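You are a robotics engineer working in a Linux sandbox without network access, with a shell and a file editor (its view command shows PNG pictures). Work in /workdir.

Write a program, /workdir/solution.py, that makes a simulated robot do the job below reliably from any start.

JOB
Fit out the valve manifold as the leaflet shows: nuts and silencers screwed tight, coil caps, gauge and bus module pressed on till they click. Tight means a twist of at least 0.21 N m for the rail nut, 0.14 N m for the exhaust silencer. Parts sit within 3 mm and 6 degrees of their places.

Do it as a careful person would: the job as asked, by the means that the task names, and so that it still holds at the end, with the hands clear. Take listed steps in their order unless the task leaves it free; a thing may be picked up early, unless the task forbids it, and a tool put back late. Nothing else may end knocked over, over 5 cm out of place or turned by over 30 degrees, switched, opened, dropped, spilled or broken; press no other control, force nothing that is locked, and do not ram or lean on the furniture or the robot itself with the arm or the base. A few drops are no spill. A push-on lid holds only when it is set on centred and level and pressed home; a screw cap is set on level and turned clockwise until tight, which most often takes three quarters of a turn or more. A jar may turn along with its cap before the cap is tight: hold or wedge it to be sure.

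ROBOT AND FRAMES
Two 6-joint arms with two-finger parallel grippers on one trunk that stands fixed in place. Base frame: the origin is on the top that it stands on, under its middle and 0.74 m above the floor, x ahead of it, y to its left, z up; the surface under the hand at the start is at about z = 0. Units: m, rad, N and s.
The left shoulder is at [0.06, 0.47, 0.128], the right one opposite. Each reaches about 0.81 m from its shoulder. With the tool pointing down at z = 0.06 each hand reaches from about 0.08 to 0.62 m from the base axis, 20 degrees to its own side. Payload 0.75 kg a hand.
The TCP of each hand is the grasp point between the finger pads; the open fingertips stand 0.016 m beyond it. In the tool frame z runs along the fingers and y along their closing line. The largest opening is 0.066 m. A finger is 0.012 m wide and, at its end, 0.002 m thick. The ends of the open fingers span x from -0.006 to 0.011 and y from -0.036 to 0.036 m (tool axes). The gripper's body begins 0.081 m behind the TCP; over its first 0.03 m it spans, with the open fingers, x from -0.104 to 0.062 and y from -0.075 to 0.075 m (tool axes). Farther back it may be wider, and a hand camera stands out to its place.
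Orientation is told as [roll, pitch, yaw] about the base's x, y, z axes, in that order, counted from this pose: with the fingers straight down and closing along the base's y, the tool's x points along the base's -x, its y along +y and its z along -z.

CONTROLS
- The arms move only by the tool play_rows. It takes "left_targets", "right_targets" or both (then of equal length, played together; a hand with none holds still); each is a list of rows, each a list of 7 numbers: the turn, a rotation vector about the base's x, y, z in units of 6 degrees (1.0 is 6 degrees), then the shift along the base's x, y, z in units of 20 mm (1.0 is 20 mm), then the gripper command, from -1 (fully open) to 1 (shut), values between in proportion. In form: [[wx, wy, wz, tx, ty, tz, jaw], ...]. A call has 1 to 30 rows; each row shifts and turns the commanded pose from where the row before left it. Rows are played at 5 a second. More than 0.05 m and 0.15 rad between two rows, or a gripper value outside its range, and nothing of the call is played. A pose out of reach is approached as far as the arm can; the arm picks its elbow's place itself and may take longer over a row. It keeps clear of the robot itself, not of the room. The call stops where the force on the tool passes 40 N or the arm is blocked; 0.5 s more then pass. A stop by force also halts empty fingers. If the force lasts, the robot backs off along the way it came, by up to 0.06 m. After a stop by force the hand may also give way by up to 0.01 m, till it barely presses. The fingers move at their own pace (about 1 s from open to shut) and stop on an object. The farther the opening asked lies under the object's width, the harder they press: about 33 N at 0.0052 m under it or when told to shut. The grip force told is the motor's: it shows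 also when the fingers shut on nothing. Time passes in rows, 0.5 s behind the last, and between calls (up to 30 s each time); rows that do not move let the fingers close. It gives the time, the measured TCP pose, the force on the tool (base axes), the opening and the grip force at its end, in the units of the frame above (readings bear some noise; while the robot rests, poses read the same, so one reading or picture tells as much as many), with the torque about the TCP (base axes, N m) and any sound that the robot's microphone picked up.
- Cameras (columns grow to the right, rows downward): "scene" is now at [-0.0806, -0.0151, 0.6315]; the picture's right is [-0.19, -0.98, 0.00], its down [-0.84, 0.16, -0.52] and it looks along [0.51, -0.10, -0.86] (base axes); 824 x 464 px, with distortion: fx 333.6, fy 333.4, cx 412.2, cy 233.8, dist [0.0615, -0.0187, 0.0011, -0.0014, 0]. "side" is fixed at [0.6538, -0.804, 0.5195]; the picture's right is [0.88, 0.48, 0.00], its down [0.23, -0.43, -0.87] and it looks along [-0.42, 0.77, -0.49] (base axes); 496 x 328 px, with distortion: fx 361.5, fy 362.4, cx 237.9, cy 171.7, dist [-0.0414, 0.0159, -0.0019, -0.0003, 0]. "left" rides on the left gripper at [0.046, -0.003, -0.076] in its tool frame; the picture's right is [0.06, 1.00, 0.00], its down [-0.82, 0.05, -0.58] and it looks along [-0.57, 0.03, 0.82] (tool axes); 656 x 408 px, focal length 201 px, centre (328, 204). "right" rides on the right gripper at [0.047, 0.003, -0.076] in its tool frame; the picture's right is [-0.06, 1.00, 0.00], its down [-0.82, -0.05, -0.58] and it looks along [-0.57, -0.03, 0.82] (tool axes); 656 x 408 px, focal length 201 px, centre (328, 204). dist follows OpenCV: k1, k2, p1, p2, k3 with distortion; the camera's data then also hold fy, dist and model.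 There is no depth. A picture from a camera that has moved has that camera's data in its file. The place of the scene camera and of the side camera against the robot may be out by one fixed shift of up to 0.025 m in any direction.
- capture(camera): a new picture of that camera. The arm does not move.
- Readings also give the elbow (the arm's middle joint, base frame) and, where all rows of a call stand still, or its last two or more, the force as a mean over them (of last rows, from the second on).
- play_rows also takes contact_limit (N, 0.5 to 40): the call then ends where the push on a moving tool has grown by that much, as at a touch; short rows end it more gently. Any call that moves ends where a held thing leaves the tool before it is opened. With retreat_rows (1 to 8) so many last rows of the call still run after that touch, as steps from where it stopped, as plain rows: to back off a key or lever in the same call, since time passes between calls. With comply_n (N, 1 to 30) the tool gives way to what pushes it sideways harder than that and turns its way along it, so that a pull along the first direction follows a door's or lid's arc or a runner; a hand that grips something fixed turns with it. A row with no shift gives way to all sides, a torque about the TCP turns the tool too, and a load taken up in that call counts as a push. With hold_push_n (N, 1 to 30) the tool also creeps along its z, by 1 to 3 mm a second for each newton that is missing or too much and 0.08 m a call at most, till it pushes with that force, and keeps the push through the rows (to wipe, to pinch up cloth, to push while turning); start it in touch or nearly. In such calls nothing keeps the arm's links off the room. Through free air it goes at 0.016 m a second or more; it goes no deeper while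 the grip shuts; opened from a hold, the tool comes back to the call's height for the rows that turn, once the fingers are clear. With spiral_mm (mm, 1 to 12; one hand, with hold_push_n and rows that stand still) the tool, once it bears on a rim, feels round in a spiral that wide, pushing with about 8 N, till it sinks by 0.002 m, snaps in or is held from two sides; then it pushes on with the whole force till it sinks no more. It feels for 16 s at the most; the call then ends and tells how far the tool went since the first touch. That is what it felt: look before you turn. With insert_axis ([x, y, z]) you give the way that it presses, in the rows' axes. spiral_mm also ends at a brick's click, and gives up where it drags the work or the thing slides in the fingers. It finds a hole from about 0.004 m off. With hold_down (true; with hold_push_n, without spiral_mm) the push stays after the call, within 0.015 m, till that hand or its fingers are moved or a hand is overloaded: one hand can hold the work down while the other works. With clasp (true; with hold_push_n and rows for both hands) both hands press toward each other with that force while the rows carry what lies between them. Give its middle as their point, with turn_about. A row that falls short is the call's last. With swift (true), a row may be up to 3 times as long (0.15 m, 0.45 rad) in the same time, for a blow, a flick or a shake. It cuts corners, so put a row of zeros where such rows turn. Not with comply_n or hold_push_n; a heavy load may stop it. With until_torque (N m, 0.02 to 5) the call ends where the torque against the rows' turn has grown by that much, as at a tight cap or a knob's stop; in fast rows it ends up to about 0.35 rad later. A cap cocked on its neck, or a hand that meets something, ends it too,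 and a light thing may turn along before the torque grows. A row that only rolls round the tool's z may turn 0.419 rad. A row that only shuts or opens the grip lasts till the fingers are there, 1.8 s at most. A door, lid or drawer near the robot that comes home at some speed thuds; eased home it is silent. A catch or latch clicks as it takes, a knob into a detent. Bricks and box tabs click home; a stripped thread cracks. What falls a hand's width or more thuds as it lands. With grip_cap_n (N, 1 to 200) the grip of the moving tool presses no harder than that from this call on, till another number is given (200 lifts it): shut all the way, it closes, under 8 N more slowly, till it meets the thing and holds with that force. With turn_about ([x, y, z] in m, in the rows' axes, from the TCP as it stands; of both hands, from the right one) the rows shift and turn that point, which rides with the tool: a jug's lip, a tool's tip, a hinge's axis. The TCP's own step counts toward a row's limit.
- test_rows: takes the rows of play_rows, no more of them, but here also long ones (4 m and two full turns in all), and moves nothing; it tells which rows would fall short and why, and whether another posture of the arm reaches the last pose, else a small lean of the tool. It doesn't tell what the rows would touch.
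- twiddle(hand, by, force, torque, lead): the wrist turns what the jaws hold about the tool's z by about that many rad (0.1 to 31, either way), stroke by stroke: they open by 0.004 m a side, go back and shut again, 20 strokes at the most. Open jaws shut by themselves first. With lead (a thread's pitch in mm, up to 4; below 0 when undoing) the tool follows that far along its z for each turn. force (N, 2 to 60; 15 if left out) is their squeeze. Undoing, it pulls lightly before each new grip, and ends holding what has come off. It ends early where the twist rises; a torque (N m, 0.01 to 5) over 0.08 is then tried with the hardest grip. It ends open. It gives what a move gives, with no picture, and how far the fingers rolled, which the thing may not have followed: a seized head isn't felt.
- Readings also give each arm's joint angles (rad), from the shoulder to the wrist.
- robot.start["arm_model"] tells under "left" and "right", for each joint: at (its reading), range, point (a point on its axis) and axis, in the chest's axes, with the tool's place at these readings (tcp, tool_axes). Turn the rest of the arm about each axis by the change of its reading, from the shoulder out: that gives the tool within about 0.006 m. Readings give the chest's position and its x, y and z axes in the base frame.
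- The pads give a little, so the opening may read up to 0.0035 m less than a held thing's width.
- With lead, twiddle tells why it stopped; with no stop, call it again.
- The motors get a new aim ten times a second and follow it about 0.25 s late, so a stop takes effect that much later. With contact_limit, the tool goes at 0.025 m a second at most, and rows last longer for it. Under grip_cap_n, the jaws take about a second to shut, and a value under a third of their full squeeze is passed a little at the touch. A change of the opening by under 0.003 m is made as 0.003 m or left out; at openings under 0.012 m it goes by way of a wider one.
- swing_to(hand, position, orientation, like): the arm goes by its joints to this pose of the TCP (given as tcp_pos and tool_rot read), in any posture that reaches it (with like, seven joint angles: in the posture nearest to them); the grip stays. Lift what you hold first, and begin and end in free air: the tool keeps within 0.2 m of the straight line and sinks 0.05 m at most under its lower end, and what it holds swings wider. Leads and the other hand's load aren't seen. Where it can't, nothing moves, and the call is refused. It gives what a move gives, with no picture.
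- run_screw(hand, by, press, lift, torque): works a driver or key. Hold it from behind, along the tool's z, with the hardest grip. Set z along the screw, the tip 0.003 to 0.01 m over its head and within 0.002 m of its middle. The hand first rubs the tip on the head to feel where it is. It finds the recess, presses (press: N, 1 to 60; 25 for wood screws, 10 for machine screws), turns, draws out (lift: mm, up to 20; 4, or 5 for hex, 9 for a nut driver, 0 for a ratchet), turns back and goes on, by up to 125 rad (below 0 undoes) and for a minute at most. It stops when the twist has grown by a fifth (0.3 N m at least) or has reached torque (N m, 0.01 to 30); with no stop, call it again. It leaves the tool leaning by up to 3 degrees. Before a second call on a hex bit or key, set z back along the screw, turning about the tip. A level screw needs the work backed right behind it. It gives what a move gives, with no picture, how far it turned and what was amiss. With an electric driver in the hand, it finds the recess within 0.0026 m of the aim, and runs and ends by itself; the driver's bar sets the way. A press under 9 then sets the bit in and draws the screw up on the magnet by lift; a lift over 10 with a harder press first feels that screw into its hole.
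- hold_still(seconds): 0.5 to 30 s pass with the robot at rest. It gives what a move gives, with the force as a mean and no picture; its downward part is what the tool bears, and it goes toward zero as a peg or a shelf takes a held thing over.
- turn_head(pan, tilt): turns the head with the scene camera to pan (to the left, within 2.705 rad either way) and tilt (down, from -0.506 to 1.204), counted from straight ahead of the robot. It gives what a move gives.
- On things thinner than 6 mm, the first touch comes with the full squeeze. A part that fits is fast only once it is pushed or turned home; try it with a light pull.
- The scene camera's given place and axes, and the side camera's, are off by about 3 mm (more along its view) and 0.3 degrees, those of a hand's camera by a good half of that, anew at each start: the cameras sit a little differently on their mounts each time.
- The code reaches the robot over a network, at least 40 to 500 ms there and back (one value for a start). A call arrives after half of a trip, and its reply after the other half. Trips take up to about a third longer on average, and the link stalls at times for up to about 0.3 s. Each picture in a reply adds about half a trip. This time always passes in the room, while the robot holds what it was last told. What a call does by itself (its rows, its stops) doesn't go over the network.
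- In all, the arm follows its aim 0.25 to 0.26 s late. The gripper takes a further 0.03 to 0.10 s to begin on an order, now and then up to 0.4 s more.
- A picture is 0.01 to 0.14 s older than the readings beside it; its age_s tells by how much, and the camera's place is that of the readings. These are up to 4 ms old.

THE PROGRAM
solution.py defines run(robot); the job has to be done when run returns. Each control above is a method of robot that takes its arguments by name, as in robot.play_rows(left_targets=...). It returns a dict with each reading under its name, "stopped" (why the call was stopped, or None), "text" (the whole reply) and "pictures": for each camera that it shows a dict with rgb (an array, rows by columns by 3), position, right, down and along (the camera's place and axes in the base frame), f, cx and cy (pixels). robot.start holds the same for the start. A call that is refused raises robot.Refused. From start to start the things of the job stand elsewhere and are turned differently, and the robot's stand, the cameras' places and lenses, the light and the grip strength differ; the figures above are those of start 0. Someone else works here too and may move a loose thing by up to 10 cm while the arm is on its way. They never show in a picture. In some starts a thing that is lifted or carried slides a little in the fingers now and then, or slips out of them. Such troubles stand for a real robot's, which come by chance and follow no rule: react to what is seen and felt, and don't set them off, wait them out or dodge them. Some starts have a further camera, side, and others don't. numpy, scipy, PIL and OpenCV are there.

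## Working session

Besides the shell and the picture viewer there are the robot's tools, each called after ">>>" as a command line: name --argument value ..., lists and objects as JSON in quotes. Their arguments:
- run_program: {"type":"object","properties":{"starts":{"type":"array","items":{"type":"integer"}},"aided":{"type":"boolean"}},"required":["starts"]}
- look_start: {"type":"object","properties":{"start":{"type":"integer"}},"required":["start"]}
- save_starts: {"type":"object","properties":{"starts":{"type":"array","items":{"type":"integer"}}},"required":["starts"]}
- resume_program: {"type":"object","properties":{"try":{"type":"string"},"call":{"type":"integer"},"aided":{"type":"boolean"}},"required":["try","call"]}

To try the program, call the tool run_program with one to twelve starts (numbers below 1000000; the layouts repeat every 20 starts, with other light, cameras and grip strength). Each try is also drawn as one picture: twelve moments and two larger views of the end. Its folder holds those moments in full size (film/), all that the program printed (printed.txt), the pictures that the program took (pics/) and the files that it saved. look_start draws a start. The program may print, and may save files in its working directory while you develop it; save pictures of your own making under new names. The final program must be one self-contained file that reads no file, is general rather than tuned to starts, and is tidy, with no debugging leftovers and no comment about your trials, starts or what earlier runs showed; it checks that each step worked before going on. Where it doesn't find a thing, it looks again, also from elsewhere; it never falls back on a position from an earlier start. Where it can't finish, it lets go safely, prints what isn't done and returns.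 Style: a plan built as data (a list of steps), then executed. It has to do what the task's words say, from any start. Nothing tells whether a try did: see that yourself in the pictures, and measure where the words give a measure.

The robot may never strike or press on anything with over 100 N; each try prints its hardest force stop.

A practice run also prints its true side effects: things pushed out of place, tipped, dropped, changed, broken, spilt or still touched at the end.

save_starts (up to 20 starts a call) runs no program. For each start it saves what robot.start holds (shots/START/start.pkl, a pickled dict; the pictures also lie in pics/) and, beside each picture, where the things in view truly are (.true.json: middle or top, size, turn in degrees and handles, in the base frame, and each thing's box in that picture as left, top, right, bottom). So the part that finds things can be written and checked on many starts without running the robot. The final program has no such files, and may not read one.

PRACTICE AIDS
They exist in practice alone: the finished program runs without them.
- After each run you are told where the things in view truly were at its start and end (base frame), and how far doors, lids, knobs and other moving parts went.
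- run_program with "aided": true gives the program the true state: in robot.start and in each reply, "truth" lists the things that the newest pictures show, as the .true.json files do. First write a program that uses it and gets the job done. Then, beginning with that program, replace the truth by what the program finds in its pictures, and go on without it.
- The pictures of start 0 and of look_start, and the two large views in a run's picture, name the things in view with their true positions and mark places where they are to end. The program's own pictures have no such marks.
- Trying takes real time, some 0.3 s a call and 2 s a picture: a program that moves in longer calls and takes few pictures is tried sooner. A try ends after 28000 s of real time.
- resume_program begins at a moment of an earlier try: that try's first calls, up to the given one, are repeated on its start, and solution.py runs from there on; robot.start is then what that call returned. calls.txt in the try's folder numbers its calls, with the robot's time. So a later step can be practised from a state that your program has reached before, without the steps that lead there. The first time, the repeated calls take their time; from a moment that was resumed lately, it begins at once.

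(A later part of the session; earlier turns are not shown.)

```bash
cd /workdir && ls -la src dev && wc -l src/*.py
```

```text
dev:
total 4228
drwxr-xr-x 2 agent agent    4096 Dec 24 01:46 .
drwxr-xr-x 9 agent agent    4096 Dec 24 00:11 ..
-rw-r--r-- 1 agent agent    1981 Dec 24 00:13 ba.py
-rw-r--r-- 1 agent agent    1050 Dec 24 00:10 crops.py
-rw-r--r-- 1 agent agent    2554 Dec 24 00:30 ex0.py
-rw-r--r-- 1 agent agent    2268 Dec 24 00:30 ex1.py
-rw-r--r-- 1 agent agent    1696 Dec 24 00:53 ex2.py
-rw-r--r-- 1 agent agent    4231 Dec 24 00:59 ex3.py
-rw-r--r-- 1 agent agent    5715 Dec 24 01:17 ex4.py
-rw-r--r-- 1 agent agent     903 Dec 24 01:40 ex5.py
-rw-r--r-- 1 agent agent    1462 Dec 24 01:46 ex6.py
-rw-r--r-- 1 agent agent    1392 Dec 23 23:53 exlib.py
-rw-r--r-- 1 agent agent     822 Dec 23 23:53 geo.py
-rw-r--r-- 1 agent agent    3200 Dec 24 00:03 kin.py
-rwxr-xr-x 1 agent agent     409 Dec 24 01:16 lg.sh
-rw-r--r-- 1 agent agent     440 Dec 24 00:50 ml0.pkl
-rw-r--r-- 1 agent agent     440 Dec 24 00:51 ml1.pkl
-rw-r--r-- 1 agent agent     440 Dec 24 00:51 ml10.pkl
-rw-r--r-- 1 agent agent     440 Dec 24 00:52 ml11.pkl
-rw-r--r-- 1 agent agent     440 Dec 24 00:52 ml12.pkl
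-rw-r--r-- 1 agent agent     440 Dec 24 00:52 ml13.pkl
-rw-r--r-- 1 agent agent     440 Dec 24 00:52 ml14.pkl
-rw-r--r-- 1 agent agent     440 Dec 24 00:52 ml15.pkl
-rw-r--r-- 1 agent agent     440 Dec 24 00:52 ml16.pkl
-rw-r--r-- 1 agent agent     440 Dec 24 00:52 ml17.pkl
-rw-r--r-- 1 agent agent     440 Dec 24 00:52 ml18.pkl
-rw-r--r-- 1 agent agent     440 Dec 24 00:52 ml19.pkl
-rw-r--r-- 1 agent agent     440 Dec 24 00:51 ml2.pkl
-rw-r--r-- 1 agent agent     440 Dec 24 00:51 ml3.pkl
-rw-r--r-- 1 agent agent     440 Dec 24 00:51 ml4.pkl
-rw-r--r-- 1 agent agent     440 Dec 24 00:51 ml5.pkl
-rw-r--r-- 1 agent agent     440 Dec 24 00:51 ml6.pkl
-rw-r--r-- 1 agent agent     440 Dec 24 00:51 ml7.pkl
-rw-r--r-- 1 agent agent     440 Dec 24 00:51 ml8.pkl
-rw-r--r-- 1 agent agent     440 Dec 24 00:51 ml9.pkl
-rw-r--r-- 1 agent agent     915 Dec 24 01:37 mv.py
-rw-r--r-- 1 agent agent     600 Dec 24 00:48 o1
-rw-r--r-- 1 agent agent     614 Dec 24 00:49 o2
-rw-r--r-- 1 agent agent 3690611 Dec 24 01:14 pal.pkl
-rw-r--r-- 1 agent agent    2773 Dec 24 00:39 pal.py
-rw-r--r-- 1 agent agent     602 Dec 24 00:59 show.py
-rw-r--r-- 1 agent agent   74862 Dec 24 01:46 sol.py
-rw-r--r-- 1 agent agent   45951 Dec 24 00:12 t1.pkl
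-rw-r--r-- 1 agent agent     978 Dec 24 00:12 t1.py
-rw-r--r-- 1 agent agent     789 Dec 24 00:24 t10.py
-rw-r--r-- 1 agent agent     916 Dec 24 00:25 t11.py
-rw-r--r-- 1 agent agent    3558 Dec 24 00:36 t12.py
-rw-r--r-- 1 agent agent    1770 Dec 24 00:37 t13.py
-rw-r--r-- 1 agent agent    1606 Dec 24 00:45 t14.py
-rw-r--r-- 1 agent agent    1483 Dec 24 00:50 t15.py
-rw-r--r-- 1 agent agent    1088 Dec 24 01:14 t16.py
-rw-r--r-- 1 agent agent     952 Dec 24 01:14 t17.py
-rw-r--r-- 1 agent agent     746 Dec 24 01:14 t18.py
-rw-r--r-- 1 agent agent    1482 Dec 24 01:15 t19.py
-rw-r--r-- 1 agent agent    1813 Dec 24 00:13 t2.py
-rw-r--r-- 1 agent agent    1055 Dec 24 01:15 t20.py
-rw-r--r-- 1 agent agent     719 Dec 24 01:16 t21.py
-rw-r--r-- 1 agent agent    1173 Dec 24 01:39 t22.py
-rw-r--r-- 1 agent agent    1647 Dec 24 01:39 t23.py
-rw-r--r-- 1 agent agent     619 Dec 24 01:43 t24.py
-rw-r--r-- 1 agent agent    1057 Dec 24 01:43 t25.py
-rw-r--r-- 1 agent agent    2238 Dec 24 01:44 t26.py
-rw-r--r-- 1 agent agent  218329 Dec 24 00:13 t3.pkl
-rw-r--r-- 1 agent agent     823 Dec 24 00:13 t3.py
-rw-r--r-- 1 agent agent     909 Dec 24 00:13 t4.py
-rw-r--r-- 1 agent agent    1445 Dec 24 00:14 t5.py
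-rw-r--r-- 1 agent agent    1182 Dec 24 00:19 t6.py
-rw-r--r-- 1 agent agent    1309 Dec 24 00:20 t7.py
-rw-r--r-- 1 agent agent    1454 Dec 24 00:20 t8.py
-rw-r--r-- 1 agent agent    1056 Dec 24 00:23 t9.py
-rw-r--r-- 1 agent agent    2213 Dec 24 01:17 trace.py
-rw-r--r-- 1 agent agent    3047 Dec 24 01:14 vt.py

src:
total 100
drwxr-xr-x 2 agent agent  4096 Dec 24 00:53 .
drwxr-xr-x 9 agent agent  4096 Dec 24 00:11 ..
-rw-r--r-- 1 agent agent  2551 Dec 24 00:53 a_geometry.py
-rw-r--r-- 1 agent agent  6968 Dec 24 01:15 b_solids.py
-rw-r--r-- 1 agent agent  9131 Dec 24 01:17 c_shapes.py
-rw-r--r-- 1 agent agent 17011 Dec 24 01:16 d_vision.py
-rw-r--r-- 1 agent agent 13862 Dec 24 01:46 e_arm.py
-rw-r--r-- 1 agent agent  5845 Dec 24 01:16 f_search.py
-rw-r--r-- 1 agent agent  8152 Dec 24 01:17 g_bench.py
-rw-r--r-- 1 agent agent  5103 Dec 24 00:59 h_grasp.py
-rw-r--r-- 1 agent agent  6239 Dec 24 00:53 i_handling.py
  103 src/a_geometry.py
  143 src/b_solids.py
  178 src/c_shapes.py
  347 src/d_vision.py
  286 src/e_arm.py
  115 src/f_search.py
  164 src/g_bench.py
  110 src/h_grasp.py
  132 src/i_handling.py
 1578 total
```

```bash
cd /workdir && cat src/a_*.py src/b_*.py src/c_*.py
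```

```text
"""Fits out the valve manifold as its leaflet shows.

The arms' readings are too coarse for the fits, so the hand cameras guide every grasp and every
insertion: models of the manifold and the parts are matched to the edges in each picture.
PLAN, at the end, lists the steps; run() carries them out and checks each before the next.
"""
import os; os.environ["OMP_NUM_THREADS"] = os.environ["OPENBLAS_NUM_THREADS"] = "1"  # DEV
import itertools
from dataclasses import dataclass, field
from functools import cached_property

import cv2
import numpy as np
from scipy.spatial import ConvexHull

cv2.setNumThreads(1)

# ------------------------------------------------------------------------------------ geometry

MM = 1e-3
DEG = np.pi / 180
UP = np.array([0.0, 0.0, 1.0])
DOWNWARD = np.diag([-1.0, 1.0, -1.0])
norm = np.linalg.norm


def unit(v):
    return v / np.maximum(norm(v, axis=-1, keepdims=True), 1e-12)


def rot(vector):
    return cv2.Rodrigues(np.array(vector, float))[0]


def rotvec(R):
    axis = np.array([R[2, 1] - R[1, 2], R[0, 2] - R[2, 0], R[1, 0] - R[0, 1]]) / 2
    cosine = (np.trace(R[:3, :3]) - 1) / 2
    if cosine < -0.99:
        return cv2.Rodrigues(np.array(R[:3, :3]))[0].ravel()
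    return unit(axis) * np.arctan2(norm(axis), cosine)


def rot_x(a):
    return rot([a, 0, 0])


def rot_y(a):
    return rot([0, a, 0])


def rot_z(a):
    return rot([0, 0, a])


def rot_between(a, b):
    """The least turn that takes direction a to direction b."""
    axis = np.cross(a, b)
    return rot(unit(axis) * np.arctan2(norm(axis), np.dot(a, b)))


def pose(R=np.eye(3), p=(0, 0, 0)):
    T = np.eye(4)
    T[:3, :3], T[:3, 3] = R, p
    return T


def shift(x=0.0, y=0.0, z=0.0):
    return pose(p=(x, y, z))


def inverse(T):
    return pose(T[:3, :3].T, -T[:3, :3].T @ T[:3, 3])


def apply(T, points):
    return np.asarray(points) @ T[:3, :3].T + T[:3, 3]


def nudge(twist, centre):
    """The motion that turns by twist[:3] about centre and shifts by twist[3:]."""
    R = rot(twist[:3])
    return pose(R, centre - R @ centre + twist[3:])


def twist_between(A, B):
    """The twist about A's origin that takes pose A to pose B."""
    return np.r_[rotvec(B[:3, :3] @ A[:3, :3].T), B[:3, 3] - A[:3, 3]]


def blend(A, B, share):
    return nudge(share * twist_between(A, B), A[:3, 3]) @ A


def heading(T):
    return np.arctan2(T[1, 0] - T[0, 1], T[0, 0] + T[1, 1])


def lean(T):
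    return np.arccos(np.clip(T[2, 2], -1, 1))


def wrap(angle, period=2 * np.pi):
    return (angle + period / 2) % period - period / 2


# -------------------------------------------------------------------------------------- solids

# Each colour's mean and spread in (red over green, blue over green, brightness), as logarithms
# against the colour of the table; the first two level off for strong colours.
PALETTE = {
    "table": ((0.0, -0.03, -0.25), (0.035, 0.055, 0.36)),
    "metal": ((-0.06, 0.12, -0.3), (0.04, 0.055, 0.45)),
    "white": ((-0.045, 0.06, -0.4), (0.05, 0.07, 0.47)),
    "slate": ((-0.04, 0.09, -0.85), (0.045, 0.1, 0.34)),
    "black": ((-0.04, 0.01, -1.72), (0.11, 0.18, 0.45)),
    "red": ((0.52, -0.04, -1.0), (0.15, 0.14, 0.45)),
    "blue": ((-0.32, 0.38, -0.85), (0.15, 0.09, 0.45)),
    "green": ((-0.42, -0.26, -1.0), (0.15, 0.14, 0.5)),
    "brass": ((0.1, -0.48, -0.65), (0.05, 0.15, 0.42)),
    "yellow": ((0.065, -0.54, -0.42), (0.05, 0.15, 0.4)),
}
COLOUR = {name: index for index, name in enumerate(PALETTE)}
MAX_FACES = 26


class Solid:
    """The convex hull of some corners (given in mm), with points spread along its edges."""

    def __init__(self, corners, colour, spacing=1.6, tracked=True):
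        self.corners = np.array(corners, float) * MM
        self.colour = COLOUR[colour]
        self.middle = (self.corners.min(0) + self.corners.max(0)) / 2
        self.radius = norm(self.corners - self.middle, axis=1).max()
        hull = ConvexHull(self.corners)
        _, first, face = np.unique(hull.equations.round(5) + 0.0, axis=0, return_index=True,
                                   return_inverse=True)
        face = face.ravel()
        self.planes = hull.equations[first]
        self.edges = np.zeros((0, 4, 3))
        for a, neighbours in enumerate(hull.neighbors if tracked else []):
            for opposite, b in enumerate(neighbours):
                if face[a] < face[b]:
                    start, end = self.corners[np.delete(hull.simplices[a], opposite)]
                    self.add_edge(start, end, self.planes[[face[a], face[b]], :3], spacing * MM)

    def add_edge(self, start, end, normals, spacing):
        """Each row of edges holds a point, the stretch it stands for and both faces' normals."""
        length = norm(end - start)
        if length > 0.75 * MM:
            count = max(1, round(length / spacing))
            step = (end - start) / count
            rows = [[start + (k + 0.5) * step, step, *normals] for k in range(count)]
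            self.edges = np.concatenate([self.edges, rows])


def block(x, y, z, colour, cut=0.0, **options):
    """A box over the ranges x, y and z; cut takes off its upright corners."""
    outline = {(a + da * dx, b + db * dy) for a, da in zip(x, (cut, -cut))
               for b, db in zip(y, (cut, -cut)) for dx, dy in ((1, 0), (0, 1))}
    return Solid([(*xy, h) for xy in sorted(outline) for h in z], colour, **options)


def drum(radius, z, colour, at=(0, 0), sides=24, top=None, **options):
    """An upright cylinder or cone; with six sides, radius is half the width across the flats."""
    angles = (np.arange(sides) + 0.5) * 2 * np.pi / sides
    stretch = np.cos(np.pi / sides) ** (-1 if sides == 6 else -2 / 3)
    ring = np.c_[np.cos(angles), np.sin(angles)] * stretch
    rings = zip((radius, top or radius), z)
    return Solid([(*(at + r * xy), h) for r, h in rings for xy in ring], colour, **options)


def both(half, middle=0.0):
    return middle - half, middle + half


class Shape:
    """A rigid thing made of solids, packed into arrays."""

    def __init__(self, *solids):
        self.solids = solids
        self.planes = np.array([np.resize(s.planes, (MAX_FACES, 4)) for s in solids])
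        self.middles = np.array([s.middle for s in solids])
        self.radii = np.array([s.radius for s in solids])
        self.colours = np.array([s.colour for s in solids])
        self.corners = np.concatenate([s.corners for s in solids])
        self.edges = np.concatenate([s.edges for s in solids])
        self.sharp = np.einsum("ij,ij->i", self.edges[:, 2], self.edges[:, 3]) < 0.3
        self.low, self.high = self.corners.min(0), self.corners.max(0)
        self.middle = (self.low + self.high) / 2
        self.radius = norm(self.corners - self.middle, axis=1).max()

    def edges_facing(self, eye):
        """Indices of the outline and the creases that face an eye in the shape's frame."""
        view = eye - self.edges[:, 0]
        a, b = (np.einsum("ij,ij->i", view, self.edges[:, k]) > 0 for k in (2, 3))
        return np.flatnonzero((a != b) | (a & self.sharp))

    def distance(self, points):
        """A lower bound on how far each point, in the shape's frame, lies outside it."""
        heights = self.planes[:, :, :3] @ points.T + self.planes[:, :, 3:]
        return heights.max(1).min(0)


def gap_to(points, placed, margins=0.0, enough=0.05):
    """How near any of the points comes to any of the (shape, pose) pairs, up to enough."""
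    gap, margins = enough, np.broadcast_to(margins, len(points))
    for shape, T in placed:
        local = (points - T[:3, 3]) @ T[:3, :3]
        outside = np.maximum(shape.low - local, local - shape.high).max(1)
        near = outside - margins < gap
        if near.any():
            gap = min(gap, (shape.distance(local[near]) - margins[near]).min())
    return gap


def cast(placed, eye, rays):
    """Where unit rays from eye first meet one of the (shape, pose) pairs.

    Gives each ray's range, colour, face normal and index into placed (-1 for none).
    """
    normals, gaps, middles = [], [], []
    for shape, T in placed:
        normals.append(shape.planes[:, :, :3] @ T[:3, :3].T)
        gaps.append(shape.planes[:, :, 3] + normals[-1] @ (eye - T[:3, 3]))
        middles.append(apply(T, shape.middles) - eye)
    normals, gaps, middles = (np.concatenate(a).astype("f4") for a in (normals, gaps, middles))
    radii = np.concatenate([shape.radii for shape, _ in placed])
    colours = np.concatenate([shape.colours for shape, _ in placed])
    owners = np.concatenate([[k] * len(shape.radii) for k, (shape, _) in enumerate(placed)])
    rays = rays.astype("f4")
    tangent = (middles ** 2).sum(1) - radii ** 2
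    ray, solid = np.nonzero(rays @ middles.T > np.where(tangent > 0, np.abs(tangent) ** 0.5, -9))
    slope = (normals[solid] @ rays[ray, :, None])[:, :, 0]
    reach = -gaps[solid] / np.where(slope == 0, 1e-12, slope)
    entries = np.where(slope < 0, reach, -np.inf)
    face = entries.argmax(1)
    entry = entries[np.arange(len(face)), face]
    hits = np.flatnonzero((entry > 0) & (entry < np.where(slope >= 0, reach, np.inf).min(1)))
    hits = hits[np.argsort(-entry[hits])]
    ranges, normal = np.full(len(rays), np.inf), np.tile(UP, (len(rays), 1))
    colour, owner = np.full(len(rays), COLOUR["table"]), np.full(len(rays), -1)
    ranges[ray[hits]] = entry[hits]
    normal[ray[hits]] = normals[solid[hits], face[hits]]
    colour[ray[hits]] = colours[solid[hits]]
    owner[ray[hits]] = owners[solid[hits]]
    return ranges, colour, normal, owner


# -------------------------------------------------------------------------------------- shapes

# The manifold's frame: x runs from station 1 to station 6, y to the back, z up from the table.
STATIONS = [(34 * k - 85, -24) for k in range(6)]
STUDS = [(-122, -37), (122, -37)]
PORTS = [(-22, 38), (45, 38), (110, 38)]
CONNECTOR = (-100, 38)
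RACK_HOLES = [(227.3, 61.5), (287.2, 61.5), (355, 61.5)]
DECK, RACK_TOP = 28, 14


def manifold_shape():
    def above(low, high):
        return DECK + low, DECK + high

    solids = [block(both(145), (-72, 74), (8, DECK), "metal", spacing=4),
              block(both(163.3), (-72, 74), (0, 8), "slate", cut=3, tracked=False),
              block(both(16.8, CONNECTOR[0]), both(6.8, CONNECTOR[1]), above(0, 7.7), "black")]
    for x, y in STATIONS:
        solids += [block(both(9.2, x), both(24.65, y), above(0, 0.4), "black", cut=1.2, spacing=2.5),
                   block(both(2.5, x), both(15, y), above(0, 5), "metal", tracked=False),
                   block(both(6, x), (-83, -72), (12, 24), "brass", tracked=False)]
    for at in STUDS:
        solids += [drum(6, above(0, 31.5), "metal", at, sides=6, tracked=False),
                   drum(4, above(31.5, 58), "metal", at, sides=8, tracked=False)]
    solids += [drum(5.3, above(0, 0.05), "black", at, sides=16) for at in PORTS]
    return Shape(*solids)


def leaflet_shape():
    """The leaflet on its stand, with its two darkest pictures; the origin is mid lower edge."""
    def slab(outline, colour, depths):
        corners = np.array([(*xy, depth) for xy in outline for depth in depths])
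        return Solid(corners @ rot_x(60 * DEG).T, colour, spacing=6)

    return Shape(slab(itertools.product(both(211), (0, 302)), "white", (-3, 0)),
                 slab(itertools.product((58, 197), (15, 81)), "slate", (0, 0.2)),
                 slab([(-94, 41), (25, 12), (46, 50), (-70, 74)], "slate", (0, 0.2)),
                 Solid([(x, *yz) for x in both(205) for yz in ((6, 0), (153, 255), (200, 0))],
                       "white", tracked=False))


MANIFOLD, LEAFLET = manifold_shape(), leaflet_shape()
RACK = Shape(block((200.3, 386), (38.5, 84.4), (0, RACK_TOP), "slate", cut=2, spacing=3),
             *(drum(5.8, (RACK_TOP, RACK_TOP + 0.05), "black", at, sides=12) for at in RACK_HOLES))
TRUNK = Shape(drum(52, (0, 35), "slate", sides=12), drum(34, (35, 95), "slate", sides=12),
              Solid([(x - z / 4, y, z) for x in both(17, 16) for y in both(17) for z in (95, 500)],
                    "slate"),
              *(solid for y in (-470, 470) for solid in (
                  drum(104, (0, 22), "black", (60, y), sides=8),
                  drum(68, (22, 85), "black", (60, y), sides=8),
                  block((-142, 0), both(52, y), (0, 50), "black"))))
# The arm's links, each with z along it from its own joint; the hand's is in the tool frame.
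LINKS = [Shape(block(both(35), both(55), (-45, 80), "black"),
               block(both(20), both(22), (80, 270), "black"),
               block((-28, 85), both(55), (262, 330), "black")),
         Shape(block(both(28), both(55), (-25, 70), "black"),
               block(both(32), both(32), (70, 330), "black")),
         Shape(block((-40, 72), both(75), (-125, -79), "black"),
               block((-45, 60), both(36), (-215, -125), "black"))]


def finger_shape(side):
    """One finger in the tool frame, with the gripper shut."""
    def piece(*levels):
        return Solid([(x, side * y, z) for z, xs, ys in levels for x in xs for y in ys], "black",
                     tracked=False)

    return Shape(piece((16.5, (-5, 6.2), (0, 1.5)), (-44, (-28, 18.5), (5.8, 26.2))),
                 piece((-38, (-25, 17), (5.3, 24)), (-44, (-29, 23), (6, 26.5)),
                       (-49, (-31, 25.3), (6.5, 26.5)), (-55, (-29, 23.6), (7, 26.5)),
                       (-59, (-22, 18), (7, 26.5))),
                 piece((-58, (-21, 17.3), (7, 26.5)), (-81, (-21, 17.3), (7, 26.5))))


FINGERS = {side: finger_shape(side) for side in (-1, 1)}


def fingers(tool, opening):
    return [(shape, tool @ shift(y=side * opening / 2)) for side, shape in FINGERS.items()]


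def hand_points():
    """Points all over the gripper, the side of the jaw that each moves with, and its margin."""
    points = []
    for z in (16.5, 11, 5, -2, -10, -20, -32, -44, -60):
        share = min((16.5 - z) / 60.5, 1)
        xs = np.linspace(-4.5 - 25 * share, 6 + 15 * share, 3 + int(3.9 * share))
        points += [(x, side * y, z, side, 4 * share) for x in xs for side in (-1, 1)
                   for y in (5.8 * share, 1.8 + 23 * share)]
    points += [(x, y, -81, 0, 10) for x in np.linspace(-104, 62, 8) for y in np.linspace(-75, 75, 7)]
    points += [(x, y, z, 0, 10) for z in (-115, -160) for x in (-104, -20, 70) for y in (-75, 0, 75)]
    points = np.array(points, float)
    return points[:, :3] * MM, np.outer(points[:, 3], [0, 0.5, 0]), points[:, 4] * MM


HAND_POINTS, HAND_SIDES, HAND_MARGINS = hand_points()


@dataclass(eq=False)
class Kind:
    """A kind of part; its frame stands on the middle of its underside.

    folds is how often a full turn about z brings it onto itself, and 24 stands for round.
    grips lists where the pads may go, as (place, closing axis, width, dislike), in mm.
    falls lists the turns about x and y, in degrees, in which it can lie when it isn't upright.
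    """
    name: str
    count: int
    colour: str
    shape: Shape
    folds: int
    grips: list
    falls: tuple

    @cached_property
    def rests(self):
        """Its poses on a level top, upright first, with its main colour over the origin."""
        main = next(s.middle for s in self.shape.solids if s.colour == COLOUR[self.colour])
        turns = [rot_x(a * DEG) @ rot_y(b * DEG) for a, b in ((0, 0), *self.falls)]
        return [pose(R, [*-(R @ main)[:2], -(self.shape.corners @ R[2]).min()])
                for R in turns]

    def twins(self, T):
        return np.array([T @ pose(rot_z(2 * np.pi * k / self.folds)) for k in range(self.folds)])


ROUND = 24
ANY_FACE = ((0, 90), (0, -90), (90, 0), (-90, 0), (0, 180))


def valve_kind(colour, count):
    shape = Shape(block(both(10), (-26, 4), (0, 33.8), colour),
                  block(both(10), (4, 26), (0, 8.8), colour),
                  block(both(10), (4, 25.9), (8.8, 29.9), "white"),
                  block(both(4.2), both(4.2, 15), (29.9, 38), "brass"))
    grips = [((0, 0, 21), "x", 20, 0), ((0, -13, 21), "x", 20, 0.3), ((0, 13, 20), "x", 20, 0.4),
             ((0, 0, 19), "y", 52, 0.8)]
    return Kind(f"{colour} valve", count, colour, shape, 1, grips, ANY_FACE)


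BLUE_VALVE, GREEN_VALVE = valve_kind("blue", 3), valve_kind("green", 2)
PLATE = Kind("blanking plate", 1, "red",
             Shape(block(both(10), both(26), (0, 8.8), "red"),
                   block(both(9.9), (-24, -2.5), (8.8, 34), "red")),
             1, [((0, -11, 21), "x", 20, 0), ((0, -13, 23), "y", 21.5, 0.8)], ANY_FACE)
RAIL = Kind("clamp rail", 1, "metal",
            Shape(block(both(134), both(9), (0, 11.8), "metal", spacing=3),
                  *(drum(4.6, (11.8, 11.85), "black", (x, 0), sides=12) for x in both(122))),
            2, [((x, 0, 10.5), "y", 18, abs(x) / 50) for x in (0, -25, 25, -50, 50)], ((90, 0),))
NUT = Kind("rail nut", 2, "red",
           Shape(drum(13.9, (5.2, 16), "red"), drum(4.1, (16, 16.05), "black", sides=12),
                 drum(8.5, (0, 5.2), "red", sides=12, tracked=False)),
           ROUND, [((0, 0, 11.5), "any", 28, 0)], ((0, 90),))
SILENCER = Kind("exhaust silencer", 2, "brass",
                Shape(drum(4.5, (0, 9), "brass", sides=12, tracked=False),
                      drum(11.7, (9, 21), "brass", sides=12, tracked=False),
                      drum(10.6, (21, 45), "brass", top=9.57), drum(9.55, (45, 47), "brass", top=8)),
                ROUND, [((0, 0, 31), "any", 20.5, 0)], ((0, 92),))
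BUS_MODULE = Kind("bus module", 1, "yellow",
                  Shape(block(both(27.05), both(20.2), (0, 36.1), "yellow", cut=1.5),
                        *(solid for x in both(14.55) for solid in (
                            drum(6.2, (36.1, 44.4), "yellow", (x, 0), sides=12, tracked=False),
                            drum(6.2, (44.4, 44.45), "metal", (x, 0), sides=12),
                            drum(4.1, (44.4, 44.55), "black", (x, 0), sides=12)))),
                  2, [((0, 0, 21), "y", 40, 0), ((0, 0, 21), "x", 54, 0.4)], ANY_FACE[::2])
GAUGE = Kind("gauge", 1, "black",
             Shape(drum(4.5, (0, 10), "brass", sides=12, tracked=False),
                   drum(9.5, (10, 19.8), "brass", sides=12, tracked=False),
                   drum(20.5, (19.8, 37), "black"), drum(18.55, (37, 37.5), "white")),
             ROUND, [((0, 0, 28), "any", 41, 0)], ((0, 51), (0, 90), (0, 180)))
CAP = Kind("coil cap", 5, "black",
           Shape(block(both(9), both(9), (0, 24.6), "black"),
                 drum(2.9, (24.6, 25.1), "yellow", sides=12)),
           4, [((0, 0, 13), "x", 18, 0), ((0, 0, 13), "y", 18, 0)], ((0, 90), (0, 180)))
KINDS = [BUS_MODULE, BLUE_VALVE, GREEN_VALVE, PLATE, NUT, SILENCER, GAUGE, CAP, RAIL]
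```

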